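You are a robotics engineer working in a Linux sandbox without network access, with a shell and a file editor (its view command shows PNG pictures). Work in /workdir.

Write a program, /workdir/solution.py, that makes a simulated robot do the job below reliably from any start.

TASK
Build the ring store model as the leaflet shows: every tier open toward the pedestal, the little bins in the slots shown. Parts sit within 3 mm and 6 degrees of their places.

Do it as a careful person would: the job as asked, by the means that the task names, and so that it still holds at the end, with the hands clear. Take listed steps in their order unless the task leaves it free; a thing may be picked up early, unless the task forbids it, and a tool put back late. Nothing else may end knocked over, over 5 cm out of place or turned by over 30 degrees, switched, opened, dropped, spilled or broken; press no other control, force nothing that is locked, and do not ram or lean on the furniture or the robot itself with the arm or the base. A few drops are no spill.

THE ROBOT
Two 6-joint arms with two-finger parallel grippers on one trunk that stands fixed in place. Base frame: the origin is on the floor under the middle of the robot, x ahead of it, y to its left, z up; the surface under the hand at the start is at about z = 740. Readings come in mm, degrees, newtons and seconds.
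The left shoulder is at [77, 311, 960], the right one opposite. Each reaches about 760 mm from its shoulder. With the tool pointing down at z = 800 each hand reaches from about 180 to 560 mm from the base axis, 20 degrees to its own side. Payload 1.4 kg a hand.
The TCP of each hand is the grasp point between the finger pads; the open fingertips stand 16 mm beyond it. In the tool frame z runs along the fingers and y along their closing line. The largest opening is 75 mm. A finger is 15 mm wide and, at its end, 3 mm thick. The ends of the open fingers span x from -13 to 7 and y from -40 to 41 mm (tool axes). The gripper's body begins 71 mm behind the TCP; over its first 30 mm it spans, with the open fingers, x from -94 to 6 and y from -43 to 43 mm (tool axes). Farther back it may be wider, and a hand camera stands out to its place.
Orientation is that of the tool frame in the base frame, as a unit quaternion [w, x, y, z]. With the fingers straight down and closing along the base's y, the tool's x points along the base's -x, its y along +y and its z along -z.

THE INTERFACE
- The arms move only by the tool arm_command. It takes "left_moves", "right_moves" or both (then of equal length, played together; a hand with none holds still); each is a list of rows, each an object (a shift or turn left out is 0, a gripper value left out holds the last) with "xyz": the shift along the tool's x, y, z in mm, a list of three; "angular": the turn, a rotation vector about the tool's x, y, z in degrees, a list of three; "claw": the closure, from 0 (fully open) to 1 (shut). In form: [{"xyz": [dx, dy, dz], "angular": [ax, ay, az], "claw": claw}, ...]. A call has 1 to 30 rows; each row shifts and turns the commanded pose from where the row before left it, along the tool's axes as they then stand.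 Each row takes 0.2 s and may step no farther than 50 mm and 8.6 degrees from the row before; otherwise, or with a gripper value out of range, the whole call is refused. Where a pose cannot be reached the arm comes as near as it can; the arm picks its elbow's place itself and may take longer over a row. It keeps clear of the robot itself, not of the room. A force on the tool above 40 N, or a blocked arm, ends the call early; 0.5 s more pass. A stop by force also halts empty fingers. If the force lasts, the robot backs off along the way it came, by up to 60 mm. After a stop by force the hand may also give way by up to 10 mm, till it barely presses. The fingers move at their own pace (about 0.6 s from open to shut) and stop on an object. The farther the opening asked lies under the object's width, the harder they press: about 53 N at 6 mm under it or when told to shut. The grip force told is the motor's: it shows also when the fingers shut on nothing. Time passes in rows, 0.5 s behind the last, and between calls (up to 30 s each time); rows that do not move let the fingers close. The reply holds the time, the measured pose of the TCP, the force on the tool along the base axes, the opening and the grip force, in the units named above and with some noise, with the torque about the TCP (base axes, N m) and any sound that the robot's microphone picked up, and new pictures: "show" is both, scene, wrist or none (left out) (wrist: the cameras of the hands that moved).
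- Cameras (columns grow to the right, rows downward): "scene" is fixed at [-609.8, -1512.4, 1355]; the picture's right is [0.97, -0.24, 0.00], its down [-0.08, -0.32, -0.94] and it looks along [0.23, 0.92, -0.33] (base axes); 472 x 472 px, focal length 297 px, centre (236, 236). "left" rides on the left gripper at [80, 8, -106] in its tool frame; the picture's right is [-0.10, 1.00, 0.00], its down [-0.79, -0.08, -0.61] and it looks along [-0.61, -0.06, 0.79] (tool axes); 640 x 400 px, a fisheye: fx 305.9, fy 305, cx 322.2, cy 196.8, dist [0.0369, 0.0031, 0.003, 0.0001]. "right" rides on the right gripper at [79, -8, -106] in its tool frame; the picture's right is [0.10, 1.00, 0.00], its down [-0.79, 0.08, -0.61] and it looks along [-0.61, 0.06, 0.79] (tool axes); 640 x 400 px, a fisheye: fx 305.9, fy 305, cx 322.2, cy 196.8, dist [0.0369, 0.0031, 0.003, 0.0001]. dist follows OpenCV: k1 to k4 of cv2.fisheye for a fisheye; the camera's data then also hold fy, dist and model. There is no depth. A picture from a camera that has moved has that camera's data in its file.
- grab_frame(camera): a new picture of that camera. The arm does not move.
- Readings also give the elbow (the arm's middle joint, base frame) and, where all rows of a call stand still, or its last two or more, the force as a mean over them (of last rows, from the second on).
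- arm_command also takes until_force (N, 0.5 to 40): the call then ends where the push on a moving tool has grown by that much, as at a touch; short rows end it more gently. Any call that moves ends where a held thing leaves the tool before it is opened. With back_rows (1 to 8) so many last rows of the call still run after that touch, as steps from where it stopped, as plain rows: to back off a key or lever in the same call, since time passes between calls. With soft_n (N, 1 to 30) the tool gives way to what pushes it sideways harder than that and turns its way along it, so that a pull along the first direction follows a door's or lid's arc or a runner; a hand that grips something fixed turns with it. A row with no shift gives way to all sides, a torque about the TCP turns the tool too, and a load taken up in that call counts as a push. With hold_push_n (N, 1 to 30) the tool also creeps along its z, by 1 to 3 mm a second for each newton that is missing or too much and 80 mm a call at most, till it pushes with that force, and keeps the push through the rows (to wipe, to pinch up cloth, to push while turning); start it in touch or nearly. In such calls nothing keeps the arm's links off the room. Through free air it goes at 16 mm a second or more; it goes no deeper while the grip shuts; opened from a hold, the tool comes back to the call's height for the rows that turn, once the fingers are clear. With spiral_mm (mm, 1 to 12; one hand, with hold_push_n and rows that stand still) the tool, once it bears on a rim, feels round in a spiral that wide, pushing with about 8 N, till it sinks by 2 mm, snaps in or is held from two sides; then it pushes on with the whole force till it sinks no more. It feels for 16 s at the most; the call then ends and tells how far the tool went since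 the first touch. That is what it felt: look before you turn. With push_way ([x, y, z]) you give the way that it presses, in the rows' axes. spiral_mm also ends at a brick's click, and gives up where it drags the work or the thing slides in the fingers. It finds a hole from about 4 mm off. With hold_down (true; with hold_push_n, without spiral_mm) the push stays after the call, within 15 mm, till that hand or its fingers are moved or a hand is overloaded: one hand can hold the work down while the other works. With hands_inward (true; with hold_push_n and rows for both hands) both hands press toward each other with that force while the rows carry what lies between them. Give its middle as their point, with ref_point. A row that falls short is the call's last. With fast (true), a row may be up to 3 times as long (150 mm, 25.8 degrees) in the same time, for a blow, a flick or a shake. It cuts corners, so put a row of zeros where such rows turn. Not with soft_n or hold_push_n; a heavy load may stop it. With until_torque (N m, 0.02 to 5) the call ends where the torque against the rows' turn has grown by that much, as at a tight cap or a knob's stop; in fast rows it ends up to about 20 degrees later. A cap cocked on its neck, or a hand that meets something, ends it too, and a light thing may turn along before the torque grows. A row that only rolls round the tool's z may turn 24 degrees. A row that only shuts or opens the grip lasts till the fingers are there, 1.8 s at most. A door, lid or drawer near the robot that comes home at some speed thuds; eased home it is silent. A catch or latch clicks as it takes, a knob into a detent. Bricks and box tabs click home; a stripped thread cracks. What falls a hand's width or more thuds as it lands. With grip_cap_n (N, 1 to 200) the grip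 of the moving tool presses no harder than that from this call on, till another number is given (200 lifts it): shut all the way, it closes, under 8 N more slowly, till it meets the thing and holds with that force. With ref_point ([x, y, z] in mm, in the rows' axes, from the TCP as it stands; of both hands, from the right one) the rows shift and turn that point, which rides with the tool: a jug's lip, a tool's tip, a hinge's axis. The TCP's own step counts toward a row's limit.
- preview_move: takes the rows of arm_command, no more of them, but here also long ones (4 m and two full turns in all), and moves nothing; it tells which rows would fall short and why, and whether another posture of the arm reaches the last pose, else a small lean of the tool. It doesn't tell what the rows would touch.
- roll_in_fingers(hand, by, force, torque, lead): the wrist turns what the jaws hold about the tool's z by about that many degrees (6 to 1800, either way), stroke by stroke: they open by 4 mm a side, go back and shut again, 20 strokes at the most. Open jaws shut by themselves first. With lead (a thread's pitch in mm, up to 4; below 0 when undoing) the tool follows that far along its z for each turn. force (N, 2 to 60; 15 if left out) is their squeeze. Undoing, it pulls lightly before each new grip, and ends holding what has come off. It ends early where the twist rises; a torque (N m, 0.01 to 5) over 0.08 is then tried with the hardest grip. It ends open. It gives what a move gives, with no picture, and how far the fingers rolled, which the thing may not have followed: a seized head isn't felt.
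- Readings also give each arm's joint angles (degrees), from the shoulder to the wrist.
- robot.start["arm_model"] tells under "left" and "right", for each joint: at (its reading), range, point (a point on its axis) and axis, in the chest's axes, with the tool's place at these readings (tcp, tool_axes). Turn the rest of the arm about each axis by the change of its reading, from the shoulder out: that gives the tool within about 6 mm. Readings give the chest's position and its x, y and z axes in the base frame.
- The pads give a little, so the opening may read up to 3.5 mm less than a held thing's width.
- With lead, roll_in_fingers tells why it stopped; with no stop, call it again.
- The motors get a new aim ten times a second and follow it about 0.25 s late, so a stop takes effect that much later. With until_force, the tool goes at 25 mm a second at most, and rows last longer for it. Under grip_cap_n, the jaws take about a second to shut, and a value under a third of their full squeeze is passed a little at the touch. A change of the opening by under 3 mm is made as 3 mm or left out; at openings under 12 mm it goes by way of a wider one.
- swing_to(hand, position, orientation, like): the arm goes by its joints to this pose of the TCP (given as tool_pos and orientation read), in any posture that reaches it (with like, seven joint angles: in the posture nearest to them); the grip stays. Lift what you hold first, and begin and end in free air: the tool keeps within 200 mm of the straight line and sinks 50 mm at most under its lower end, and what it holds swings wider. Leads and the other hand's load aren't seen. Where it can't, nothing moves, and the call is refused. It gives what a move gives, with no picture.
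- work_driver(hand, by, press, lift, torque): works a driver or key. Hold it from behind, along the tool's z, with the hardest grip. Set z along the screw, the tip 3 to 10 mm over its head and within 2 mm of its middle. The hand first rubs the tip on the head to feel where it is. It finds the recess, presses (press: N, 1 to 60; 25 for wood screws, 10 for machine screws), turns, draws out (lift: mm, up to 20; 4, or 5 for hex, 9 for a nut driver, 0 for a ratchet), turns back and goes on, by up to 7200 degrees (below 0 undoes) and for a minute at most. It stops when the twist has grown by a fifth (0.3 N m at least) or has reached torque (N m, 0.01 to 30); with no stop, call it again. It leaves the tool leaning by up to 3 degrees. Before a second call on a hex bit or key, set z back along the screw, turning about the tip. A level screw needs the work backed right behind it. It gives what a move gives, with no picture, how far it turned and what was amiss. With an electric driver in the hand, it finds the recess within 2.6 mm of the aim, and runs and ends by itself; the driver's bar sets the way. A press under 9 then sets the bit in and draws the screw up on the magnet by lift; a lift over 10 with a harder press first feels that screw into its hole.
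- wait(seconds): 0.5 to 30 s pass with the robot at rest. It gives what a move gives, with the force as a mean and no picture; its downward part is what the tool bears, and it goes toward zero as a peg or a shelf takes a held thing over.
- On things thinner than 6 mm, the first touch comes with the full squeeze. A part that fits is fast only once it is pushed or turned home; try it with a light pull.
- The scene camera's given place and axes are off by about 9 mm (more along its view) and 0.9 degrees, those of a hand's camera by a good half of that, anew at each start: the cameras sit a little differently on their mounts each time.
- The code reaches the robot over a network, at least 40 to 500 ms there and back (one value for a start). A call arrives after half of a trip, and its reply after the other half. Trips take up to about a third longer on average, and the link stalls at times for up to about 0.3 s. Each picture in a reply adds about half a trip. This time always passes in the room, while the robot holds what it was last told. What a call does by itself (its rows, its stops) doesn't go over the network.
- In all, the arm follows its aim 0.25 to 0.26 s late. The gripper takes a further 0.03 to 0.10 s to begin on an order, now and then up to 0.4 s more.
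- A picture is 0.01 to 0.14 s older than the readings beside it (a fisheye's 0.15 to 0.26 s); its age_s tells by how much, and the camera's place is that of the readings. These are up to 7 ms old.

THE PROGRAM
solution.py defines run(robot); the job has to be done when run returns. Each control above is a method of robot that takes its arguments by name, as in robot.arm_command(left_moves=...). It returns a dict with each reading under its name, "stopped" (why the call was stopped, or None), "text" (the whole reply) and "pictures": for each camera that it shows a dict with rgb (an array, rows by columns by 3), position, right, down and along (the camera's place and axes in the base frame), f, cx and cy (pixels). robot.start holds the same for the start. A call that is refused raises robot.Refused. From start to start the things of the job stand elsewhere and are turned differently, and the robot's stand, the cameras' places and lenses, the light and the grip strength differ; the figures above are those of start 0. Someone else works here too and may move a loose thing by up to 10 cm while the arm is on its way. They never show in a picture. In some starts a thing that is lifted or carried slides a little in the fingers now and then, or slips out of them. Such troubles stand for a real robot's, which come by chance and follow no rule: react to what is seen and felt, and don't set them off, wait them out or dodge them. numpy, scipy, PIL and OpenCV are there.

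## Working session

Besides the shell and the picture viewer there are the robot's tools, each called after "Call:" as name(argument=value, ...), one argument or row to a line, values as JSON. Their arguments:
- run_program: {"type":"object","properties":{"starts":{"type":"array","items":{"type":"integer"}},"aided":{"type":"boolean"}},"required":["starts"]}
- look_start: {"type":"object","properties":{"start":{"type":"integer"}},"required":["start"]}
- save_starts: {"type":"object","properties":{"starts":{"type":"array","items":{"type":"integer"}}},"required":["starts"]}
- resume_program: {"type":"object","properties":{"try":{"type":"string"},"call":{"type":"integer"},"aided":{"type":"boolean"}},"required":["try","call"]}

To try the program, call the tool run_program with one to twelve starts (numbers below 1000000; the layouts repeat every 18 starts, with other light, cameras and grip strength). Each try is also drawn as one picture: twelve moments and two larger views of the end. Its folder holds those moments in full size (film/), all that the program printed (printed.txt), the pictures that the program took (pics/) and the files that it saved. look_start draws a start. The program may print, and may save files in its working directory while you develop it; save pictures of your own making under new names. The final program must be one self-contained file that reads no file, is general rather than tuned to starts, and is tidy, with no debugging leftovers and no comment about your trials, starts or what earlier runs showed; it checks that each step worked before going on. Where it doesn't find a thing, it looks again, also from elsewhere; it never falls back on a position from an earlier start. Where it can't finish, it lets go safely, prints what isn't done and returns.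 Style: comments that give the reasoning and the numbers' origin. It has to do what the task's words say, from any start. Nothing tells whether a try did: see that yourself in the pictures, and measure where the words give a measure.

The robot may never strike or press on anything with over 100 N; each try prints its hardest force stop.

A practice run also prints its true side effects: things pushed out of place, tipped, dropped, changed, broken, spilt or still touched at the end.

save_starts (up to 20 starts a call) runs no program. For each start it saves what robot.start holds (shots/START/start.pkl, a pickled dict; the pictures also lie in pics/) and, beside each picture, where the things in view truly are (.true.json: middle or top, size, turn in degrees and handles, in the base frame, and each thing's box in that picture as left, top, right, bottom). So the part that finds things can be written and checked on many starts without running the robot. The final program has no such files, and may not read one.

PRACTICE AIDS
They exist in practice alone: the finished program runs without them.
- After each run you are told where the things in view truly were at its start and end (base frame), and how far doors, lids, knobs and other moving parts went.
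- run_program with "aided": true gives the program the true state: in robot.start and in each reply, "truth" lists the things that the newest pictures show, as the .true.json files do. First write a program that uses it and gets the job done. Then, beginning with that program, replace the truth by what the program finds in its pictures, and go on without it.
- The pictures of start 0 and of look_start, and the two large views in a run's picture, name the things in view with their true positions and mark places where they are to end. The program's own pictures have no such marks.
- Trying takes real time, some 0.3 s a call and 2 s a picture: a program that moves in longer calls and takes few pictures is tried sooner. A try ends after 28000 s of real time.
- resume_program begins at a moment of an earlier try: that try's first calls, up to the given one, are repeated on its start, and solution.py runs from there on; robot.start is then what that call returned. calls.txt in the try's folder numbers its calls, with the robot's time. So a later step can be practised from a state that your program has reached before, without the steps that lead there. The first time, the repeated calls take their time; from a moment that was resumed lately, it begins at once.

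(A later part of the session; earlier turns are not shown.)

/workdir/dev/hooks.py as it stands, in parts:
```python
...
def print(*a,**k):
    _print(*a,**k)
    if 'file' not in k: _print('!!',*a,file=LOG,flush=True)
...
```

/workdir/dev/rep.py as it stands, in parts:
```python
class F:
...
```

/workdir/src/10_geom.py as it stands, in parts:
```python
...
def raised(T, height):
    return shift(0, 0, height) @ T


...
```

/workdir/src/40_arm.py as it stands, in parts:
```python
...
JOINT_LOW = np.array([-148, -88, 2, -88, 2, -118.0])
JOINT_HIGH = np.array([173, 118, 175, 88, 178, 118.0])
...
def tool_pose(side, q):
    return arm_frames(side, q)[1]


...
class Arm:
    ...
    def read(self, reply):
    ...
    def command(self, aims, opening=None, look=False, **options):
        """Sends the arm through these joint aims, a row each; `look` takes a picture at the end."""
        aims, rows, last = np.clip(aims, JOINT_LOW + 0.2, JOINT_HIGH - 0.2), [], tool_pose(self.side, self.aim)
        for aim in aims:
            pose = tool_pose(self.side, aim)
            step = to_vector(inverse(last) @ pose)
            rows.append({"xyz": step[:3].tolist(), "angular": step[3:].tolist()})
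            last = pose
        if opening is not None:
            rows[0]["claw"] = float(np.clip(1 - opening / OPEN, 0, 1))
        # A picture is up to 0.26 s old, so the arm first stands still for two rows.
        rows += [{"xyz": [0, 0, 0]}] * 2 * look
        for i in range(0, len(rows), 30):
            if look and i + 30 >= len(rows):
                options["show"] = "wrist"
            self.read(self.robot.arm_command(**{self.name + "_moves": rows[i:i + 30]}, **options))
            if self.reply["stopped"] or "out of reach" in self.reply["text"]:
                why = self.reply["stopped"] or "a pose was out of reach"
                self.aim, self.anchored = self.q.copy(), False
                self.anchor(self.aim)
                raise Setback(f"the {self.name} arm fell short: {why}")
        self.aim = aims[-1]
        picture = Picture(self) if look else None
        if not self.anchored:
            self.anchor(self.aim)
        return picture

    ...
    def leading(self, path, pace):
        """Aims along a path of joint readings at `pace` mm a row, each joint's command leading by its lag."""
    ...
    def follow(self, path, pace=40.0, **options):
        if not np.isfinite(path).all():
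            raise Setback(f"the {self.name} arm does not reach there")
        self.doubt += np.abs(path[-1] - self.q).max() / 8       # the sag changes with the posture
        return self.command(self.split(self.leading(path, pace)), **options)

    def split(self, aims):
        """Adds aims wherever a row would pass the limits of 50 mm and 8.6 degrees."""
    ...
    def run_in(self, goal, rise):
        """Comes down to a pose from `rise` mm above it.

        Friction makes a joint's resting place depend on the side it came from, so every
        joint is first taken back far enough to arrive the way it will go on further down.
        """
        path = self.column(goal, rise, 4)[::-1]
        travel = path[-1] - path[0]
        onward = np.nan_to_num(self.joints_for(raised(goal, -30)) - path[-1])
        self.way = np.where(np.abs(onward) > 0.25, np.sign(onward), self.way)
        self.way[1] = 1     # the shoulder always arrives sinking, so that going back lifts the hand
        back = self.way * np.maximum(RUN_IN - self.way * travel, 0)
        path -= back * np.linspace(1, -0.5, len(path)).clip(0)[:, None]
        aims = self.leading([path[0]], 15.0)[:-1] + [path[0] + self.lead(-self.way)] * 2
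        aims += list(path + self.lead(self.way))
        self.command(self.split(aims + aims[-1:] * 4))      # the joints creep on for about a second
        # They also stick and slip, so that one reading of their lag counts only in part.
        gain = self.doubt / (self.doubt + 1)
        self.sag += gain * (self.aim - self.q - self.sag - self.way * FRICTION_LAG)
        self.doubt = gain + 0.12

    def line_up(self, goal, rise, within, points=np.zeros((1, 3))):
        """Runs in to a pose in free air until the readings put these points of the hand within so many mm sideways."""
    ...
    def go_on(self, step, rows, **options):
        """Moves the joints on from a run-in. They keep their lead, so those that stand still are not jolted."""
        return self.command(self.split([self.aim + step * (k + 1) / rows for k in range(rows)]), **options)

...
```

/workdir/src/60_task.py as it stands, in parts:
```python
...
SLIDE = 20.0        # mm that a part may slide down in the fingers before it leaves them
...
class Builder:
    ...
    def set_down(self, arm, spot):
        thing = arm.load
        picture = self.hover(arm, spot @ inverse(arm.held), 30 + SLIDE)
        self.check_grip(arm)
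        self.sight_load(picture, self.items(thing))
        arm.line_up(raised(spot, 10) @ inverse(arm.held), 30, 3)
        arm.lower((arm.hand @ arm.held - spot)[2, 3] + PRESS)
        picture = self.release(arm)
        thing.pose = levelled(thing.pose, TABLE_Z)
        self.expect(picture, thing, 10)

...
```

```bash
cd /workdir; cp -r src /tmp/src_bak_059; cat > /tmp/e.py <<'E'
exec(open('/workdir/dev/rep.py').read())
rep=F('src/40_arm.py')
rep('''        aims, rows, last = np.clip(aims, JOINT_LOW + 0.2, JOINT_HIGH - 0.2), [], tool_pose(self.side, self.aim)
        for aim in aims:
''','''        aims = self.split(np.clip(aims, JOINT_LOW + 0.2, JOINT_HIGH - 0.2))
        rows, last = [], tool_pose(self.side, self.aim)
        for aim in aims:
''')
rep('self.command(self.split(self.leading(path, pace)), **options)','self.command(self.leading(path, pace), **options)')
rep('''self.command(self.split(aims + aims[-1:] * 4))      # the''','''self.command(aims + aims[-1:] * 4)      # the''')
rep('self.command(self.split([self.aim + step * (k + 1) / rows for k in range(rows)]), **options)','self.command([self.aim + step * (k + 1) / rows for k in range(rows)], **options)')
rep=F('src/60_task.py')
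rep('''        arm.line_up(raised(spot, 10) @ inverse(arm.held), 30, 3)
''','''        droop = 0
        if (spot @ inverse(arm.held) @ arm.eye)[2, 3] < TABLE_Z + 22:
            # The part has swung so far that the camera would be down before it is level; the table turns it back.
            arm.held, droop = arm.holds[0], SLIDE
        arm.line_up(raised(spot, 10 + droop) @ inverse(arm.held), 30 - droop, 3)
''')
E
python /tmp/e.py; awk 'length>120' src/*.py; cat src/50_find.py
```

```text
# ---------------------------------------------------------------------------
# Finding things on the table
# ---------------------------------------------------------------------------

# For each kind: the tint in which it stands out, the grid (mm) and the turns that are tried,
# and the least match that counts: a good half of what the real thing gets in a close picture.
Looks = namedtuple("Looks", "tint step yaws least")
LOOKS = {"base": Looks("yellow", 12, np.arange(0, 360, 6), 0.25),
         "leaflet": Looks("grey", 6, np.arange(-15, 15.1, 1.5), 0.35),
         "bin": Looks("blue", 5, np.arange(0, 180, 12), 0.45),
         "beam": Looks("orange", 10, np.arange(0, 360, 6), 0.42),
         "figure": Looks("orange", 5, np.arange(0, 360, 12), 0.28),
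         "tier": Looks("grey", 4, np.arange(0, 360, 9), 0.25),
         "sign": Looks("grey", 4, np.arange(0, 180, 9), 0.45),
         "pedestal": Looks("grey", 3, np.zeros(1), 0.35)}
LOOKS = {kind: LOOKS.get(kind) or LOOKS[rest.part]._replace(yaws=np.arange(0, 360, 9)) for kind, rest in RESTS.items()}


@lru_cache(maxsize=None)
def outline_of(kind, elevation, azimuth):
    """90 of the edge points that show from this side."""
    shape = SHAPES[kind]
    i = shape.showing(shape.centre + (rot(2, azimuth) @ rot(1, -elevation))[:3, 0] * 300)[0]
    if kind == "base":
        i = i[shape.kinds[i] == YELLOW]
    return i[np.linspace(0, len(i) - 1, 90).astype(int)] if len(i) else np.zeros(90, int)


def sweep(picture, kind, spots, poses):
    """How well the picture's edges fit the kind in each of the poses, shifted to each spot."""
    shape, looks, eye = SHAPES[kind], LOOKS[kind], picture.pose[:3, 3]
    lines = picture.lines(looks.tint, 0.4 * looks.step)
    turns, scores = poses[:, :3, :3].swapaxes(1, 2), np.zeros((len(spots), len(poses)))
    # Within a tile of 10 by 10 spots, the picture of each point moves in proportion.
    tiles = (spots - spots.min(0)) // [10 * looks.step, 10 * looks.step, 1]
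    tiles = np.unique(tiles, axis=0, return_inverse=True)[1].ravel()
    for tile in range(tiles.max() + 1):
        middle = spots[tiles == tile].mean(0)
        x, y, z = (turns @ unit(eye - middle - shape.centre * UP)).T
        sides = zip(15 * np.rint(np.arcsin(z.clip(-1, 1)) / RAD / 15), 10 * np.rint(np.arctan2(y, x) / RAD / 10))
        i = np.array([outline_of(kind, *side) for side in sides])
        points = apply(poses, shape.points[i]) + middle
        pixels = picture.project(points)
        u, v = np.moveaxis(unit(picture.project(points + shape.tangents[i] @ turns) - pixels), -1, 0)
        expected = np.stack([u * u - v * v, 2 * u * v], -1)
        # Edges along the commonest direction and the rest must both fit, else the table's edge would do.
        along = np.sum(expected * unit(expected.mean(1, keepdims=True)), -1, keepdims=True) > 0
        weights = [expected * part / (part.sum(1, keepdims=True) + 1) for part in (along, ~along)]
        weights = np.stack(weights, -1).reshape(len(poses), -1, 2).astype(np.float32)
        slopes = np.stack([picture.project(points + axis) - pixels for axis in np.eye(3)[:2]]).reshape(2, -1)
        where = (spots[tiles == tile] - middle)[:, :2].astype(np.float32) @ slopes.astype(np.float32)
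        where += pixels.ravel().astype(np.float32)
        found = cv2.remap(lines, where.reshape(len(where), -1, 2), None, cv2.INTER_NEAREST)
        both = found.reshape(len(where), len(poses), -1).transpose(1, 0, 2) @ weights
        scores[tiles == tile] = np.sqrt(both.clip(0).prod(-1)).T
    return scores


def grid(low, high, step, z):
    x, y = np.meshgrid(*[np.arange(a, b + 1e-6, step) for a, b in zip(low, high)])
    return np.stack([x.ravel(), y.ravel(), np.full(x.size, z)], 1)


def guesses(picture, kind, spots, count):
    """The best distinct level poses of a sweep, with their scores."""
    step, yaws, period = LOOKS[kind].step, LOOKS[kind].yaws, SYMMETRY.get(kind, 360)
    scores, found = sweep(picture, kind, spots, rot(2, yaws)), []
    for _ in range(count):
        i, j = np.unravel_index(scores.argmax(), scores.shape)
        found.append((scores[i, j], upright(*spots[i], yaws[j])))
        near = np.linalg.norm(spots - spots[i], axis=1) < 4.5 * step
        scores[np.ix_(near, np.abs(wrap(yaws - yaws[j], period)) < 25)] = -1
    return found


def match(picture, kind, pose, others):
    tint = "grey" if RESTS[kind].part in ("base", "figure") else LOOKS[kind].tint
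    return Edges(picture, [(SHAPES[kind], pose)], others).match(tint)


class Sighting:
    """A thing fitted to one picture, starting within `off` mm of where it is."""

    def __init__(self, picture, kind, pose, others=(), off=5.0):
        shape, middle = SHAPES[kind], shift(*SHAPES[kind].centre)
        turn = 0.01 if kind == "pedestal" else off / shape.radius / RAD
        # Far off, it is the camera that is not yet calibrated. A fallen part may lie aslant.
        reaches, tilt = (20, 14, 9, 6, 4, 3, 2), 4 if off > 15 else 0.5 if kind == RESTS[kind].part else 3
        if off <= 15:
            spans, steps = (off, off, off / 2, 0, 0, turn), (off / 4, off / 4, off / 2, 1, 1, turn / 2)
            pose = search(picture, [(shape, pose)], others, pose @ middle, spans, steps)[0] @ pose
            reaches = (4, 3, 2)
        fit = track(picture, [(shape, pose)], others, pose @ middle, (off, off, off, tilt, tilt, turn), reaches)
        self.picture, self.score, self.count = picture, fit.score, fit.count
        self.match = match(picture, kind, fit.move @ pose, others)
        self.seen = inverse(picture.pose) @ fit.move @ pose
        # Besides the fit's own doubt: the arm's model holds to 0.7 mm and 0.2 degrees, and
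        # a shape that is 0.4 mm too large or small seems nearer or farther.
        depth = apply(inverse(self.seen @ middle), [0, 0, 0]) * 0.4 / shape.radius
        doubt = np.linalg.inv(fit.information + 1e-4 * np.eye(6)) + np.diag([0.5] * 3 + [0.04] * 3)
        doubt[:3, :3] += np.outer(depth, depth)
        self.weight = np.linalg.cholesky(np.linalg.inv(doubt)).T

    @property
    def pose(self):
        return self.picture.pose @ self.seen


class Thing:
    """A part, the base or the leaflet.

    `place` is where on the model it has been built in; `failed` lists the arms and grasps that went
    wrong where it stands; `moves` counts its moves; `lost` says that it has to be looked for again.
    """

    def __init__(self, kind, pose, sightings=()):
        self.kind, self.pose, self.sightings = kind, pose, list(sightings)
        self.place, self.failed, self.moves, self.lost = None, [], 0, False

    @property
    def shape(self):
        return SHAPES[self.kind]

    @property
    def part(self):
        return RESTS[self.kind].part

    @property
    def loose(self):
        return self.place is None and self.kind not in ("base", "leaflet")

    @property
    def item(self):
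        return self.shape, self.pose

    @property
    def match(self):
        """The sightings' mean match; a thing that few pictures confirm counts for less."""
        return sum(s.match for s in self.sightings) / (len(self.sightings) + 0.2)

    def fuse(self):
        """Takes on the pose that agrees best with all sightings."""
        middle, rows = shift(*self.shape.centre), [1e-3 * np.eye(6, 7)]
        for s in self.sightings:
            rows.append(s.match * s.weight @ np.c_[np.eye(6), to_vector(inverse(self.pose @ middle) @ s.pose @ middle)])
        rows = np.vstack(rows)
        move = from_vector(np.linalg.lstsq(rows[:, :6], rows[:, 6], rcond=None)[0])
        self.pose = self.pose @ middle @ move @ inverse(middle)


# How far the entries of Arm.errors are expected to be off.
ERROR_SIZES = np.array([3.0] * 6 + [0.4] * 6 + [8.0] * 3 + [1.2] * 3 + [8.0] * 3 + [0.8] * 3)


def calibrate(arms, things, pictures):
    """Finds the arms' errors and the things' places that best explain all sightings of upright things."""
    owners, sightings = zip(*[(n, s) for n, thing in enumerate(things) for s in thing.sightings])
    cameras = [pictures.index(s.picture) for s in sightings]
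    middles = np.array([shift(*things[n].shape.centre) for n in owners])
    seen = np.array([s.seen for s in sightings]) @ middles
    weights = np.array([s.weight for s in sightings])

    @lru_cache(maxsize=8)
    def camera_poses(errors):
        errors = np.reshape(errors, (-1, 24))
        return np.array([p.arm.camera_pose(p.q, p.lag, errors[arms.index(p.arm)]) for p in pictures])

    def places(x):
        return np.array([upright(a, b, t.pose[2, 3], yaw) for t, (a, b, yaw) in zip(things, x[48:].reshape(-1, 3))])

    def misses(x):
        E = inverse(places(x)[list(owners)] @ middles) @ camera_poses(tuple(x[:48]))[cameras] @ seen
        turn = (E[:, [2, 0, 1], [1, 2, 0]] - E[:, [1, 2, 0], [2, 0, 1]]) / 2 / RAD
        miss = np.einsum("nij,nj->ni", weights, np.hstack([E[:, :3, 3], turn]))
        # A sighting that misses by far is a wrong fit; it must not pull in proportion.
        miss /= (1 + np.sum(miss ** 2, 1, keepdims=True) / 16) ** 0.3
        return np.r_[miss.ravel(), x[:48] / np.tile(ERROR_SIZES, 2)]

    start = np.r_[arms[0].errors, arms[1].errors, np.ravel([[*t.pose[:2, 3], yaw_of(t.pose)] for t in things])]
    x = least_squares(misses, start, method="lm", ftol=1e-4, x_scale="jac").x
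    arms[0].errors, arms[1].errors = x[:24], x[24:48]
    for thing, pose in zip(things, places(x)):
        thing.pose = pose
    for picture, pose in zip(pictures, camera_poses(tuple(x[:48]))):
        picture.pose = pose
    return misses(x)[:-48].reshape(-1, 6)


def sight_base(picture, built=()):
    """The base in a picture whose camera may be off by several degrees, or None. `built` is in the base's frame."""
    found = guesses(picture, "base", grid((260, -360), (660, 360), 12, PLATE_Z), 3)
    sightings = [Sighting(picture, "base", pose, [(shape, pose @ T) for shape, T in built], 20)
                 for score, pose in found if score > 0.06]
    best = max(sightings, key=lambda s: s.score, default=None)
    # Right fits score 0.7 or more; a fit that is one tower off gets about 0.55.
    return best if best and best.score > 0.67 and best.count > 300 else None


def alike(kind, a, b, within):
    return gap(a, b) < 1.5 * within and abs(wrap(yaw_of(a) - yaw_of(b), SYMMETRY.get(kind, 360))) < 14


def clear_view(picture, kind, points, others=()):
    """Which points the picture shows from near enough and from well above; the leaflet is large and upright."""
    rays = picture.pose[:3, 3] - points
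    good = (np.linalg.norm(rays, axis=1) < 550) & (unit(rays)[:, 2] > 0.4) | (kind == "leaflet")
    good[good] = picture.shows(points[good], others)
    return good


def sight_all(pictures, kind, pose, others, off):
    """Sightings of a thing in the (at most four) pictures that show the most of it, the nearest first."""
    shape = SHAPES[kind]
    points = apply(pose, shape.points[::len(shape.points) // 40])
    ranked = sorted(((clear_view(p, kind, points, others).mean(), np.linalg.norm(p.pose[:3, 3] - pose[:3, 3]), n)
                     for n, p in enumerate(pictures)), key=lambda view: -view[0] ** 2 / view[1])
    return [Sighting(pictures[n], kind, pose, others, off) for share, _, n in ranked[:4] if share > 0.4]


def tell_underside(beam):
    """The beam's outline is the same both ways up, so its kind and pose are corrected by where its holes show."""
    evidence = 0.0
    for sighting, angle, side in product(beam.sightings, TOWER_ANGLES, (-1, 1)):
        picture, pose = sighting.picture, sighting.pose @ RESTS[beam.kind].pose
        eye = apply(inverse(pose), picture.pose[:3, 3])
        z = 18 * (eye[2] > 9)       # the face that is in view
        hole, beside = (on_beam(angle, grid((side * x - 2, -2), (side * x + 2, 2), 1, z)) for x in (24.5, 14))
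        points = apply(pose, np.array([hole, beside]))
        if picture.shows(points.reshape(-1, 3)).all():
            darkest = picture.sample(picture.project(points)).mean(2).min(1) + 10
            # A hole is darker by a third or more; the more squarely the face is seen, the more that counts.
            squarely = unit(hole.mean(0) - eye)[2]
            evidence += (0.85 - darkest[0] / darkest[1]) * squarely * abs(squarely)
    if evidence < 0:
        pose = beam.pose @ RESTS[beam.kind].pose @ shift(0, 0, 18) @ rot(1, 180)
        beam.kind = min(KINDS["beam"], key=lambda kind: tilt_of(pose @ inverse(RESTS[kind].pose)))
        beam.pose = pose @ inverse(RESTS[beam.kind].pose)


def free_spots(spots, kind, known):
    """Spots where a thing of this kind could stand without running into a known one, even if it has pushed that."""
    shape = SHAPES[kind]
    room = 0 if kind in KINDS["beam"] else 0.5 * np.minimum(-shape.low, shape.high)[:2].min()
    for thing in known:
        local = apply(inverse(thing.pose), spots)
        outside = np.maximum(thing.shape.low - local, local - thing.shape.high)[:, :2].max(1)
        if thing.kind == "base":
            spots = spots[np.where(local[:, 2] > -1, outside < 0, outside > room)]
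        elif thing.part == "beam":      # other things can stand within its bow
            spots = spots[thing.shape.depth(local + 9 * UP) > room]
        else:
            spots = spots[outside > room]
    return spots


def plausible(thing, known):
    """Whether the pictures show a thing, and it is not a known one seen again. It may lean over the base's edge."""
    free = len(free_spots(thing.pose[None, :3, 3], thing.kind, known[1:]))
    return free and thing.match > LOOKS[thing.kind].least


def candidates(kind, count, pictures, known, area):
    """Things of a kind that the pictures may show at these spots; there are at most `count` real ones."""
    shape, looks, others, proposals = SHAPES[kind], LOOKS[kind], [thing.item for thing in known], []
    # Each spot is tried in the four nearest pictures that show it.
    middles = area + shape.centre * UP
    ranges = np.array([np.where(clear_view(p, kind, middles), np.linalg.norm(middles - p.pose[:3, 3], axis=1), np.inf)
                       for p in pictures])
    for picture, near in zip(pictures, np.isfinite(ranges) & (ranges <= np.sort(ranges, 0)[:4][-1])):
        spots = area[near]
        # Only spots with edges about them are worth a sweep.
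        busy = cv2.blur(np.linalg.norm(picture.lines(looks.tint, 0.4 * looks.step), axis=2), (41, 41))
        u, v = picture.project(spots + shape.centre * UP).astype(int).T
        spots = spots[busy[v, u] > (0.05 if looks.tint == "grey" else 0.01)]
        if len(spots):
            proposals += [(*guess, picture) for guess in guesses(picture, kind, spots, 3 * count + 2)]
    tried, found = [], []
    for _, pose, picture in sorted(proposals, key=lambda proposal: -proposal[0]):
        if len(tried) < 20 + 10 * count and not any(alike(kind, pose, other, looks.step) for other in tried):
            tried.append(pose)
            first = Sighting(picture, kind, pose, others, 1.2 * looks.step)
            if first.match > 0.8 * looks.least and not any(alike(kind, first.pose, t.pose, 6) for t in found):
                # A tier looks much the same when turned half round, so both ways compete.
                for turn in (0, 180) if kind == "tier" else (0,):
                    found.append(Thing(kind, levelled(first.pose @ rot(2, turn), pose[2, 3])))
                    found[-1].sightings = sight_all(pictures, kind, found[-1].pose, others, 6) or [first][turn:]
    return found


def find(kind, count, pictures, known, low, high):
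    """Up to `count` more things of a kind that stand between two corners of the table."""
    area, best = free_spots(grid(low, high, LOOKS[kind].step, TABLE_Z), kind, known), []
    for thing in sorted(candidates(kind, count, pictures, known, area), key=lambda thing: -thing.match):
        apart = all(gap(thing.pose, other.pose) > 1.1 * thing.shape.radius for other in best)
        if len(best) < count and apart and plausible(thing, known):
            best.append(thing)
    return best


# A fallen part can lean on the base's edge or on another part by 25 degrees or so; a sweep allows for 6.
LEANS = [rot(2, way) @ rot(1, tilt) @ rot(2, -way)
         for tilt, step in ((0, 360), (11, 60), (22, 30)) for way in range(0, 360, step)]


def joint_sweep(pictures, kind, spots, others, leans):
    """For each lean, the poses with their lowest corner at the spots' level and the mean sweep of close pictures."""
    shape = SHAPES[kind]
    views = [(p, shown) for p in pictures if (shown := clear_view(p, kind, spots + shape.centre * UP, others)).any()]
    for lean in leans:
        poses = lean @ rot(2, LOOKS[kind].yaws)
        poses[:, 2, 3] = -apply(poses, shape.corners)[..., 2].min(1)
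        total, count = np.zeros((len(spots), len(poses))), np.ones((len(spots), 1))
        for picture, shown in views:
            total[shown] += sweep(picture, kind, spots[shown], poses)
            count[shown] += 1
        yield poses, total / count


def squares(kind, point, reach):
    """Spots round a point, on the table and on the base's level."""
    return np.vstack([grid(point[:2] - reach, point[:2] + reach, LOOKS[kind].step, z) for z in (TABLE_Z, PLATE_Z)])


def hot_spots(part, pictures, known, point):
    """The three places round a point where a part may most likely lie; even one that leans fits a level pose a bit."""
    rated = []
    for kind in KINDS[part]:
        spots = free_spots(squares(kind, point, 160), kind, known)
        for _, scores in joint_sweep(pictures, kind, spots, [thing.item for thing in known], LEANS[:1]):
            rated.append(np.c_[spots, scores.max(1)])
    rated = np.vstack(rated)
    for _ in range(3):
        *spot, score = rated[rated[:, 3].argmax()]
        if score > 0.05:
            yield np.array(spot)
        rated[np.linalg.norm(rated[:, :3] - spot, axis=1) < 35, 3] = 0


def fit_freely(part, pictures, known, point):
    """The part that best explains what close pictures show at a point, on any side, flat or leaning; or None."""
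    others, proposals, found = [thing.item for thing in known], [], []
    for kind in KINDS[part]:
        spots = squares(kind, point, 4 * LOOKS[kind].step)
        for poses, scores in joint_sweep(pictures, kind, spots, others, LEANS):
            i, j = np.unravel_index(scores.argmax(), scores.shape)
            proposals.append((scores[i, j], Thing(kind, shift(*spots[i]) @ poses[j])))
    for _, thing in sorted(proposals, key=lambda proposal: -proposal[0])[:8]:
        for off in (6, 4, 2.5):
            thing.sightings = sight_all(pictures, thing.kind, thing.pose, others, off)
            thing.fuse()
        if plausible(thing, known):
            found.append(thing)
    return max(found, key=lambda thing: thing.match, default=None)


def calibrate_eye(arm, pictures):
    """Finds where the fingers stand before the camera; only they stay sharp in the median of the pictures.

    The camera can be some 20 mm off its nominal place along its view. Returns how well the fingers match.
    """
    picture = copy(pictures[0])
    picture.rgb, picture.cover = np.median([p.rgb for p in pictures[-12:]], 0), []
    picture.grain /= 2
    fingers, body = finger_shape(round(OPEN)), Shape([box(-102, 16, -70, 70, -95, -45)], spacing=50)
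    fits = []
    for depth in range(-32, 33, 3):
        hand = picture.pose @ shift(0, 0, depth) @ inverse(CAMERA_MOUNTS[arm.name])
        spans, steps = (18, 18, 0, 0, 0, 0), (0.75, 0.75, 1, 1, 1, 1)
        hand = search(picture, [(fingers, hand)], [(body, hand)], picture.pose, spans, steps)[0] @ hand
        for reaches in (4, 3), (3, 2):
            hand = track(picture, [(fingers, hand)], [(body, hand)], hand, [3] * 3 + [0.2] * 3, reaches).move @ hand
        fits.append((Edges(picture, [(fingers, hand)], [(body, hand)]).match("grey"), hand))
    best, hand = max(fits, key=lambda fit: fit[0])
    arm.eye = inverse(hand) @ picture.pose
    return best


def read_bin_plan(sightings):
    """The sticker's blue squares by level and tower, or None if no picture shows them all."""
    squares = np.array([[x, y, 0] for y in STICKER_ROWS for x in STICKER_COLUMNS])
    shades = []
    for sighting in sightings:
        points = apply(sighting.pose, squares)
        if clear_view(sighting.picture, "base", points).all():
            rgb = sighting.picture.sample(sighting.picture.project(points)[None])[0]
            shades.append(rgb @ TINTS["blue"] / (rgb.mean(1) + 10))
    # Blue squares have a shade of 0.7 or more, white ones stay under 0.15 in any light.
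    return (np.median(shades, 0) > 0.35).reshape(3, 3) if shades else None
```

```bash
cd /workdir; sed -n 80,216p src/10_geom.py; cat src/20_models.py src/30_vision.py
```

```text
def yaw_of(T):
    return np.arctan2(T[1, 0] - T[0, 1], T[0, 0] + T[1, 1]) / RAD


def levelled(T, z):
    return upright(*T[:2, 3], z, yaw_of(T))


def tilt_of(T):
    return np.arccos(np.clip(T[2, 2], -1, 1)) / RAD


def wrap(angle, period=360):
    return (angle + period / 2) % period - period / 2


def unit(v):
    return v / (np.linalg.norm(v, axis=-1, keepdims=True) + 1e-12)


# ---------------------------------------------------------------------------
# Shapes: unions of convex solids, each given by its corners
# ---------------------------------------------------------------------------

def box(x0, x1, y0, y1, z0, z1):
    return np.array([[x, y, z] for x in (x0, x1) for y in (y0, y1) for z in (z0, z1)], float)


def ring(radius, z, x=0.0, y=0.0, sides=16):
    a = (np.arange(sides) + 0.5) * 2 * np.pi / sides
    return np.stack([x + radius * np.cos(a), y + radius * np.sin(a), np.full(sides, float(z))], 1)


def cylinder(radius, z0, z1, x=0.0, y=0.0, sides=16):
    return np.vstack([ring(radius, z0, x, y, sides), ring(radius, z1, x, y, sides)])


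STEP, ROUND, YELLOW, BLUE = range(4)


class Shape:
    """Convex solids, with points sampled along the edges that a picture can show.

    An edge is a STEP in brightness, a ROUND side that shows only as an outline,
    the middle of a printed YELLOW line, or the outline of a BLUE thing.
    `prints` are (kind, from, to, normal) of lines drawn on a face.
    """

    def __init__(self, solids, prints=(), spacing=2.0, blue=False):
        self.solids = solids
        self.take_measure()
        planes, edges = [], []
        for corners in solids:
            hull = ConvexHull(corners)
            planes.append(np.unique(hull.equations.round(4), axis=0))
            normals = hull.equations[:, :3]
            for i, others in enumerate(hull.neighbors):
                for k, j in enumerate(others):
                    bend = normals[i] @ normals[j]
                    if i < j and bend < 0.999:
                        a, b = corners[np.delete(hull.simplices[i], k)]
                        kind = BLUE if blue else ROUND if bend > 0.68 else STEP
                        edges.append((kind, a, b, normals[i], normals[j]))
        self.planes = np.vstack(planes)
        ends = np.cumsum([0] + [len(p) for p in planes])
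        self.faces = [slice(a, b) for a, b in zip(ends, ends[1:])]      # each solid's rows of the planes
        edges += [(kind, np.array(a, float), np.array(b, float), n, n) for kind, a, b, n in prints]
        rows = []
        for kind, a, b, n1, n2 in edges:
            count = max(1, int(round(np.linalg.norm(b - a) / spacing)))
            for t in (np.arange(count) + 0.5) / count:
                rows.append(np.r_[a + t * (b - a), unit(b - a), n1, n2, kind])
        rows = np.array(rows)
        p, n1, n2 = rows[:, :3], rows[:, 6:9], rows[:, 9:12]
        # Where another solid continues a face, the edge between them does not show.
        bend = np.sum(n1 * n2, 1, keepdims=True)
        over1 = self.depth(p + 0.05 * n1 - 0.2 * unit(n2 - bend * n1)) < 0
        over2 = self.depth(p + 0.05 * n2 - 0.2 * unit(n1 - bend * n2)) < 0
        beyond = self.depth(p + 0.1 * (n1 + n2)) < 0
        crease = beyond & (over1 != over2)
        keep = crease | ~(over1 | over2 | beyond)
        n1[crease & over1] = n2[crease & over1]
        n2[crease & over2] = n1[crease & over2]
        self.points, self.tangents = p[keep], rows[keep, 3:6]
        self.normals1, self.normals2 = n1[keep], n2[keep]
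        self.kinds = rows[keep, 12].astype(int)

    def placed(self, T):
        """The same shape in another frame."""
        shape = copy(self)
        shape.solids = [apply(T, corners) for corners in self.solids]
        shape.planes, shape.points = self.planes @ inverse(T), apply(T, self.points)
        shape.tangents, shape.normals1, shape.normals2 = (
            v @ T[:3, :3].T for v in (self.tangents, self.normals1, self.normals2))
        shape.take_measure()
        return shape

    def take_measure(self):
        self.corners = np.vstack(self.solids)
        self.low, self.high = self.corners.min(0), self.corners.max(0)
        self.centre = (self.low + self.high) / 2
        self.radius = np.linalg.norm(self.corners - self.centre, axis=1).max()

    def depth(self, points):
        """How far points lie outside the shape (a lower bound); below 0 inside."""
        heights = self.planes[:, :3] @ points.T + self.planes[:, 3:]
        return np.min([heights[i].max(0) for i in self.faces], 0)

    def showing(self, eye):
        """Indices of the edge points that show from eye, and the way out of the shape at each."""
        view = unit(eye - self.points)
        facing1, facing2 = np.sum(view * self.normals1, 1), np.sum(view * self.normals2, 1)
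        outline = (self.kinds == ROUND) | (self.kinds == BLUE)
        i = np.flatnonzero(np.where(outline, facing1 * facing2 < 0, np.maximum(facing1, facing2) > 0.03))
        outward = unit(self.normals1[i] + self.normals2[i])
        lifted = self.points[i] + 0.25 * outward
        # A blue outline must not have more blue behind it either.
        keep = ~self.hides(eye, lifted + 80 * (self.kinds[i, None] == BLUE) * unit(lifted - eye))
        return i[keep], outward[keep]

    def hides(self, eye, points, margin=0.0):
        """Which points lie behind the shape (grown by margin) as seen from eye."""
        rays, middle = points - eye, self.centre - eye
        lengths, reach = np.einsum("ij,ij->i", rays, rays), rays @ middle
        along = (reach / lengths).clip(0, 1)
        near = middle @ middle - along * (2 * reach - along * lengths) < (self.radius + margin) ** 2
        hidden = np.zeros(len(points), bool)
        if near.any():
            slope = (self.planes[:, :3] @ rays[near].T).astype(np.float32)
            height = (self.planes[:, :3] @ eye + self.planes[:, 3] - margin).astype(np.float32)[:, None]
            slope[slope == 0] = 1e-9
            t = -height / slope
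            enter, leave = np.where(slope < 0, t, 0), np.where(slope > 0, t, 1)
            hidden[near] = np.any([enter[i].max(0, initial=0) < leave[i].min(0, initial=1) for i in self.faces], 0)
        return hidden


# ---------------------------------------------------------------------------
# The kit. All sizes were measured from close-up pictures of the parts.
# Each part's origin is the middle of its underside; +y is its back.
# ---------------------------------------------------------------------------

TABLE_Z, PLATE_Z = 740.0, 754.0     # the tops of the table and of the base plate, where the base has its origin
RING = shift(0, -72, 0)         # centre of the ring, where the pedestal stands
TOWER_ANGLES = (35, 0, -35)     # left, middle and right tower as seen from the pedestal
TOWER_RADIUS, BEAM_RADIUS = 147.1, 164.7
TIER_HEIGHT = 39.0
STUDS = [(x, y) for x in (-24.5, 24.5) for y in (-17.6, 17.6)]
BIN_IN_TIER = shift(0, -9.7, 2.5)    # as in the leaflet's view from above: flush with the rails' front
SIGN_PLACE = shift(91.65, -75.3, 0)
STICKER = (-127.5, -61.1, -100.2, -33.8)    # the BIN PLAN: left, right, bottom, top
STICKER_COLUMNS, STICKER_ROWS = (-113.5, -94.3, -75.1), (-89.0, -72.8, -56.5)
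UP = np.array([0.0, 0.0, 1.0])


def tower_place(tower, level):
    return RING @ rot(2, TOWER_ANGLES[tower]) @ shift(0, TOWER_RADIUS, level * TIER_HEIGHT)


Place = namedtuple("Place", "name kind pose")


def leaflet_steps(bin_plan):
    """The leaflet's steps in their order; each is a list of places on the base for one kind of part."""
    towers, steps = ("left", "middle", "right"), []
    for level in range(3):
        for kind, wanted, within in (("tier", [True] * 3, np.eye(4)), ("bin", bin_plan[level], BIN_IN_TIER)):
            steps.append([Place(f"{kind} {level + 1} of the {towers[t]} tower", kind, tower_place(t, level) @ within)
                          for t in range(3) if wanted[t]])
    rest = {"beam": RING @ shift(0, BEAM_RADIUS, 3 * TIER_HEIGHT), "sign": SIGN_PLACE, "pedestal": RING,
            "figure": raised(RING, 48.4)}
    return steps + [[Place(kind, kind, pose)] for kind, pose in rest.items()]


def loop(kind, corners, trim=0.0):
    """Printed lines round a polygon on a face that looks up."""
    pairs = zip(np.roll(corners, 1, axis=0), corners)
    return [(kind, a + trim * (b - a), b + trim * (a - b), UP) for a, b in pairs]


def base_shape():
    solids = [box(-140, 140, -110, 110, TABLE_Z - PLATE_Z, 0), apply(RING, cylinder(3, 0, 8, sides=12))]
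    solids += [apply(SIGN_PLACE, cylinder(2, 0, 4.5, x, sides=12)) for x in (-20, 20)]
    prints = loop(YELLOW, apply(RING, ring(25.2, 0, sides=48)))
    for tower in range(3):
        T = tower_place(tower, 0)
        solids += [apply(T, cylinder(2, 0, 4.5, x, y, 12)) for x, y in STUDS]
        footprint = [[-33.1, -39.7, 0], [33.1, -39.7, 0], [33.1, 26.5, 0], [-33.1, 26.5, 0]]
        prints += loop(YELLOW, apply(T, footprint), 0.05)
    x0, x1, y0, y1 = STICKER
    prints += loop(STEP, np.array([[x0, y0, 0.4], [x1, y0, 0.4], [x1, y1, 0.4], [x0, y1, 0.4]]))
    return Shape(solids, prints, 3.0)


def tier_shape():
    top = TIER_HEIGHT
    solids = [box(-20, 20, 18.2, 22.1, 15.8, 23.6), box(-20, 20, 18.1, 22.1, 0, 2.5)]
    for x, y in STUDS:
        solids.append(box(x - 4.5, x + 4.5, y - 4.5, y + 4.5, 0, top))
        solids.append(np.vstack([cylinder(2.05, top, top + 3.5, x, y, 10), ring(1.1, top + 5.1, x, y, 10)]))
    for side in (-1, 1):
        brace = [[24.5 + i * 1.2, y, z + k * 2.6] for i in (-1, 1) for k in (-1, 1)
                 for y, z in ((-13.1, 7.8), (13.1, 33.5))]
        for solid in (box(20.2, 28.8, -13.1, 13.1, top - 4.8, top), box(20.3, 28.7, -13.1, 13.1, 0, 4.2),
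                      np.array(brace), box(7.2, 20, -33.9, 18.1, 0, 2.5)):
            solids.append(solid * [side, 1, 1])
    return Shape(solids, spacing=1.8)


def bin_shape():
    def rounded(a, b, z):
        return [[i * x, k * y, z] for i in (-1, 1) for k in (-1, 1) for x, y in ((a, b - 2.3), (a - 2.3, b))]
    mouth = np.array([[-15.9, -25.3, 30.2], [15.9, -25.3, 30.2], [15.9, 25.3, 30.2], [-15.9, 25.3, 30.2]])
    return Shape([np.array(rounded(14.7, 24.2, 0) + rounded(18, 27.3, 28.3)),
                  np.array(rounded(18.6, 28, 28.3) + rounded(18.6, 28, 30.2))], loop(STEP, mouth, 0.06), 1.5, blue=True)


def on_beam(angle, points):
    """Points in the beam's frame, given from the middle of its piece at this angle round the ring."""
    return apply(shift(0, -BEAM_RADIUS, 0) @ rot(2, angle) @ shift(0, BEAM_RADIUS, 0), points)


def beam_shape():
    """Three straight pieces over the towers' backs, and two that join them."""
    ends = [on_beam(angle, [[x, y, z] for y in (-4.5, 4.5) for z in (0, 18)])
            for angle in TOWER_ANGLES for x in (-29.1, 29.1)]
    return Shape([np.vstack(pair) for pair in zip(ends, ends[1:])], spacing=2.5)


def sign_shape():
    stripe = [(STEP, [-29.8, side * 2.6, z], [29.8, side * 2.6, z], np.array([0.0, side, 0.0]))
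              for side in (-1, 1) for z in (9.6, 17.9)]
    return Shape([box(-30.1, 30.1, -9.1, 9.1, 0, 4.8), box(-30.1, 30.1, -2.6, 2.6, 4.8, 47.9)], stripe, 1.5)


def pedestal_shape():
    steps = ((20, 0, 2.5), (10.8, 2.5, 44.4), (15.6, 44.4, 48.4))
    return Shape([cylinder(*step, sides=24) for step in steps] + [cylinder(2.9, 48.4, 55, sides=12)])


def figure_shape():
    """The little model arm; it reaches out along +y."""
    def roller(radius, half_width, at):
        return cylinder(radius, -half_width, half_width, *at)[:, [2, 0, 1]]

    def link(half_width, half_depth, a, b):
        across = half_depth * unit(b - a)[::-1] * [-1, 1]
        return np.array([[x, *(e + k * across)] for x in (-half_width, half_width) for e in (a, b) for k in (-1, 1)])

    shoulder, elbow, wrist = np.array([[1.5, 26.6], [-12.2, 67.1], [24, 75.2]])
    return Shape([cylinder(15.2, 0, 6.3), cylinder(12.8, 6.3, 20.9), roller(8.9, 8, shoulder),
                  link(6.6, 5.7, shoulder, elbow), roller(7.9, 9, elbow), link(6.8, 3.2, elbow, wrist),
                  roller(5.4, 9, wrist), box(-7.5, 7.5, 19.2, 28.9, 60.4, 75)])


def leaflet_shape():
    """An A3 sheet that leans back by 30 degrees, away from the robot; its grid and dark panel show well."""
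    lean = rot(1, 30) @ rot(2, -90) @ rot(0, 90)
    lines = loop(STEP, np.array([[109, 13, 0], [198, 13, 0], [198, 82, 0], [109, 82, 0]]))
    lines += [(STEP, [x, 9, 0], [x, 274, 0], UP) for x in (-101, 0, 101)]
    lines += [(STEP, [-200, y, 0], [200, y, 0], UP) for y in (98, 186)]
    prints = [(kind, apply(lean, a), apply(lean, b), lean[:3, 2]) for kind, a, b, _ in lines]
    return Shape([apply(lean, box(-212, 212, 0, 301, -1, 0))], prints, 6.0)


SHAPES = {"leaflet": leaflet_shape(), "base": base_shape(), "tier": tier_shape(), "bin": bin_shape(),
          "beam": beam_shape(), "sign": sign_shape(), "pedestal": pedestal_shape(), "figure": figure_shape()}
SYMMETRY = {"bin": 180, "sign": 180, "pedestal": 1}       # turns that make no difference

# A part that falls may come to rest on another side; lying so, it counts as a kind of its own.
DOWN = {"on its left": (-1, 0, 0), "on its right": (1, 0, 0), "on its front": (0, -1, 0), "on its back": (0, 1, 0),
        "upside down": (0, 0, 1)}
FALLS = {"tier": list(DOWN), "bin": ["on its left", "on its back", "upside down"],
         "beam": ["on its front", "on its back", "upside down"], "sign": ["on its left", "on its back"],
         "pedestal": ["on its back"], "figure": list(DOWN)[:4]}
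Rest = namedtuple("Rest", "part pose")       # which part a kind is, and that part's pose in the kind's frame


def resting(shape, down):
    """The pose of a shape that lies on whichever face about this way down leaves its middle lowest."""
    faces = ConvexHull(shape.corners).equations
    faces = faces[faces[:, :3] @ down > 0.9]
    normal = faces[np.argmax(faces @ np.r_[shape.centre, 1]), :3]
    axis = np.cross(normal, -UP) + [1e-6, 0, 0]
    T = from_vector(np.r_[0, 0, 0, unit(axis) * np.arccos(-normal[2]) / RAD])
    lying = shape.placed(T)
    return shift(*-lying.centre[:2], -lying.low[2]) @ T


RESTS = {kind: Rest(kind, np.eye(4)) for kind in SHAPES}
RESTS.update({f"{part} {side}": Rest(part, resting(SHAPES[part], DOWN[side]))
              for part, sides in FALLS.items() for side in sides})
SHAPES = {kind: SHAPES[rest.part].placed(rest.pose) for kind, rest in RESTS.items()}
KINDS = {part: [kind for kind, rest in RESTS.items() if rest.part == part] for part, _ in RESTS.values()}

# A finger in the tool frame as its camera shows it, in cuts from the tip up: z, camera-side x, far x, thickness.
FINGER_CUTS = np.array([[16, 5, -7.2, 3.4], [-5, 5.7, -23.7, 6.3], [-30, 8.6, -39, 12.9], [-58, 11, -70, 22.6]])


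@lru_cache(maxsize=64)
def finger_shape(opening):
    cuts = [np.array([[near, 0, z], [near - 1, thick, z], [far, 0, z], [far, thick / 2, z]])
            for z, near, far, thick in FINGER_CUTS]
    return Shape([(np.vstack(pair) + [0, opening / 2, 0]) * [1, side, 1]
                  for side in (-1, 1) for pair in zip(cuts, cuts[1:])], spacing=1.5)


# ---------------------------------------------------------------------------
# Pictures, and fitting the shapes' edges to them
# ---------------------------------------------------------------------------

# Weights of red, green and blue that bring out each colour and leave grey at zero.
TINTS = {"blue": (-0.5, -0.5, 1), "orange": (1, -0.8, -0.2), "yellow": (-0.7, 1.7, -1)}


class Picture:
    """A hand camera's fisheye picture, with the arm's state when it was taken."""

    def __init__(self, arm):
        data = arm.reply["pictures"][arm.name]
        self.arm, self.q, self.lag = arm, arm.q, arm.aim - arm.q
        self.pose = arm.camera_pose(self.q, self.lag, arm.errors)
        self.cover = [finger_shape(round(arm.width)), HAND_BODY]
        self.focal = np.array([data["f"], data["fy"]])
        self.centre = np.array([data["cx"], data["cy"]])
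        self.dist = np.asarray(data["dist"])
        self.rgb = cv2.GaussianBlur(np.asarray(data["rgb"], np.float32), (0, 0), 0.6)
        # Most of a picture is plain, so the smaller steps between neighbours measure its grain.
        steps = np.diff(cv2.blur(self.rgb[:200, 100:-100], (1, 3)), axis=1)
        self.grain = max(np.percentile(np.sqrt((steps ** 2).mean(2)), 35), 0.3)

    @property
    def hand(self):
        return self.pose @ inverse(self.arm.eye)

    def bulge(self, angle):
        a, (k1, k2, k3, k4) = angle * angle, self.dist
        return 1 + a * (k1 + a * (k2 + a * (k3 + a * k4)))

    def project(self, points):
        seen = apply(inverse(self.pose), points)
        off = np.hypot(seen[..., 0], seen[..., 1]) + 1e-9
        angle = np.arctan2(off, seen[..., 2])
        return self.centre + self.focal * seen[..., :2] * (angle * self.bulge(angle) / off)[..., None]

    def inside(self, pixels):
        height, width = self.rgb.shape[:2]
        u, v = pixels[..., 0], pixels[..., 1]
        # The lens's circle of 345 px cuts off the corners.
        return ((u > 4) & (u < width - 5) & (v > 4) & (v < height - 5)
                & (np.linalg.norm(pixels - self.centre, axis=-1) < 335))

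    def sample(self, pixels):
        pixels = pixels.astype(np.float32)
        return cv2.remap(self.rgb, pixels[..., 0], pixels[..., 1], cv2.INTER_LINEAR, borderMode=cv2.BORDER_REPLICATE)

    def shows(self, points, others=()):
        """Which points lie in the picture and behind neither the hand nor the others."""
        shown = self.inside(self.project(points))
        if not shown.any():
            return shown
        # Only things near the bundle of rays need a closer look.
        eye, middle = self.pose[:3, 3], points[shown].mean(0)
        spread, way = np.linalg.norm(points[shown] - middle, axis=1).max(), middle - eye
        for shape, T in [*((shape, self.hand) for shape in self.cover), *others]:
            to = apply(T, shape.centre) - eye
            off = to - way * min(max(to @ way / (way @ way), 0), 1)
            if off @ off > (spread + shape.radius) ** 2:
                continue
            back = inverse(T)
            shown[shown] = ~shape.hides(apply(back, eye), apply(back, points[shown]), 0.6)
        return shown

    @lru_cache(maxsize=22)      # of 2 MB each
    def lines(self, tint, blur):
        """The picture's edges in one tint, as vectors at twice their angle, so that clutter cancels when blurred."""
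        light = self.rgb.mean(2) + 10
        if tint == "grey":
            shade, faint = np.log(light), 0.02
        else:
            shade, faint = self.rgb @ np.float32(TINTS[tint]) / light, 0.03
            shade = (shade - np.median(shade) - 0.05).clip(0)
        down, right = np.gradient(cv2.GaussianBlur(shade, (0, 0), 0.7))
        noise = self.grain / cv2.blur(light, (9, 9))
        vectors = np.dstack([down * down - right * right, -2 * down * right])
        vectors /= (down * down + right * right + faint ** 2 + noise ** 2)[..., None]
        return cv2.GaussianBlur(vectors, (0, 0), blur)


class Edges:
    """The edge points of placed shapes (pairs of shape and pose) that a picture should show."""

    def __init__(self, picture, items, others=()):
        found = []
        for n, (shape, T) in enumerate(items):
            i, outward = shape.showing(apply(inverse(T), picture.pose[:3, 3]))
            keep = picture.shows(apply(T, shape.points[i] + 0.25 * outward), [*items[:n], *items[n + 1:], *others])
            i, R = i[keep], T[:3, :3].T
            found.append((apply(T, shape.points[i]), shape.tangents[i] @ R, outward[keep] @ R, shape.kinds[i]))
        self.picture = picture
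        self.points, self.tangents, outward, self.kinds = map(np.concatenate, zip(*found))
        self.pixels = picture.project(self.points)
        self.along = unit(picture.project(self.points + 0.2 * self.tangents) - self.pixels)
        across = self.along[:, ::-1] * [-1, 1]
        out = np.sum((picture.project(self.points + 0.2 * outward) - self.pixels) * across, 1)
        self.across = across * np.where(out < 0, -1, 1)[:, None]

    def __len__(self):
        return len(self.points)

    def peaks(self, reach):
        """Across each edge point, every half pixel within reach: where an edge lies and how strong it is."""
        offsets = np.arange(-reach - 2.5, reach + 2.6, 0.5)
        line = self.pixels[:, None] + offsets[None, :, None] * self.across[:, None]
        profile = sum(self.picture.sample(line + a * self.along[:, None]) for a in (-1.5, 0, 1.5)) / 3
        step = profile[:, 5:-3] - profile[:, 3:-5]
        y = profile @ np.float32([0.7, 0.7, -1.1])
        ridge = (y[:, 3:-5] + y[:, 4:-4] + y[:, 5:-3]) / 3 - (y[:, :-8] + y[:, 8:]) / 2
        kinds = self.kinds[:, None]
        strength = np.where(kinds == YELLOW, ridge, np.where(kinds == BLUE, (step[..., 0] - step[..., 2]) / 2,
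                                                             np.sqrt((step * step).mean(2)))).clip(0)
        a, b, c = strength[:, :-2], strength[:, 1:-1], strength[:, 2:]
        peak = (b > a) & (b >= c)
        where = offsets[5:-5] + np.where(peak, 0.25 * (a - c) / np.minimum(a - 2 * b + c, -1e-6), 0)
        b = np.where(peak, b, 0)
        # A peak counts as far as it stands out of the grain and compares with the strongest near it.
        worth = b ** 2 / (b ** 2 + (4 * self.picture.grain) ** 2) * np.sqrt(b / (b.max(1, keepdims=True) + 1e-6))
        return where, worth

    def match(self, tint):
        """How well edges of the right direction lie at the points: 0 in clutter, 1 at best."""
        if len(self) < 12:
            return 0.0
        pixels = self.pixels[None].astype(np.float32)
        found = cv2.remap(self.picture.lines(tint, 0.7), pixels, None, cv2.INTER_LINEAR)[0]
        u, v = self.along.T
        return float(np.mean(found[:, 0] * (u * u - v * v) + found[:, 1] * 2 * u * v))

    def slopes(self, frame):
        """Pixels across each edge per mm and degree that the shapes move in the frame's axes."""
        G = np.stack([np.sum((self.picture.project(self.points + 0.05 * axis) - self.pixels) * self.across, 1)
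                      for axis in frame[:3, :3].T], 1) / 0.05
        return np.hstack([G, np.cross(apply(inverse(frame), self.points), G) * RAD])


Fit = namedtuple("Fit", "move score count information")


def track(picture, items, others, frame, slack, reaches=(6, 3, 2)):
    """Moves the items as one body onto the picture's edges.

    `slack` is how far they may be off (mm and degrees, in the frame's axes).
    The score is the share of their edge points that the picture confirms.
    """
    prior = np.diag(1 / np.asarray(slack, float) ** 2)
    x, move = np.zeros(6), np.eye(4)
    for reach in reaches:
        edges = Edges(picture, [(shape, move @ T) for shape, T in items], others)
        if len(edges) < 12:
            return Fit(np.eye(4), 0.0, 0, np.zeros((6, 6)))
        where, worth = edges.peaks(reach)
        J, step = edges.slopes(frame @ shift(*x[:3])), np.zeros(6)
        for width in np.geomspace(reach / 2, max(reach / 5, 0.6), 8):
            miss = where - (J @ step)[:, None]
            share = worth * np.exp(-0.5 * (miss / width) ** 2)
            total = share.sum(1)
            miss = (share * miss).sum(1) / (total + 1e-9)
            weight = total / (total + 0.15) / (2 * width) ** 2
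            information = (J.T * weight) @ J
            step += np.linalg.solve(information + prior, (J.T * weight) @ miss - prior @ (x + step))
        x += step
        move = frame @ from_vector(x) @ inverse(frame)
    return Fit(move, float(np.mean(total / (total + 0.15))), len(edges), information)


def search(picture, items, others, frame, spans, steps):
    """The best move of the items on a grid of small shifts and turns; tracking alone can lock onto a wrong edge."""
    edges = Edges(picture, items, others)
    if len(edges) < 12:
        return np.eye(4), 0.0
    grid = np.stack(np.meshgrid(*[np.arange(-a, a + 1e-6, b) for a, b in zip(spans, steps)]), -1).reshape(-1, 6)
    some = slice(None, None, 1 + len(edges) // 250)
    offsets = grid.astype(np.float32) @ edges.slopes(frame)[some].T.astype(np.float32)
    reach = int(min(np.abs(offsets).max() + 3, 45))
    worth = edges.peaks(reach)[1][some].astype(np.float32)
    table = np.minimum(6 * cv2.GaussianBlur(worth, (0, 0), 2.4, sigmaY=0.01), 1)
    table -= 0.5 * table.mean(1, keepdims=True)
    columns = np.clip(np.rint((offsets + reach) * 2).astype(int), 0, table.shape[1] - 1)
    scores = table[np.arange(len(table)), columns].mean(1)
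    return frame @ from_vector(grid[scores.argmax()]) @ inverse(frame), float(scores.max())
```

```bash
cd /workdir; cat src/[1-9]*.py > solution.py; python -m pyflakes solution.py 2>&1 | head; python - <<'E'
import ast,re
src=open('/workdir/solution.py').read(); t=ast.parse(src)
names=[n.name for n in ast.walk(t) if isinstance(n,(ast.FunctionDef,ast.ClassDef))]+[x.id for n in t.body if isinstance(n,ast.Assign) for tt in n.targets for x in ast.walk(tt) if isinstance(x,ast.Name)]
print([n for n in set(names) if len(re.findall(r'\b'+n+r'\b',src))<2])
E
python -c "
import time;t=time.time();import solution;print(time.time()-t)"; cat dev/lastpics.py
```

```text
python3.13: No module named pyflakes
['__len__']
0.5135257244110107
import sys,glob,cv2,numpy as np
ims=[]
for d in sorted(glob.glob(f'/workdir/runs/{sys.argv[1]}_*')):
    f=sorted(glob.glob(d+'/pics/*t.png'))[-1]; im=cv2.imread(f); im=np.clip(im*(130/im.mean())**.7,0,255).astype(np.uint8)[::-1,::-1].copy()
    cv2.putText(im,d.split('_')[-1],(10,25),0,.8,(0,255,255),2); ims.append(im)
while len(ims)%2: ims.append(0*ims[0])
cv2.imwrite('/workdir/pics/a.png',np.vstack([np.hstack(ims[i:i+2]) for i in range(0,len(ims),2)]))
```

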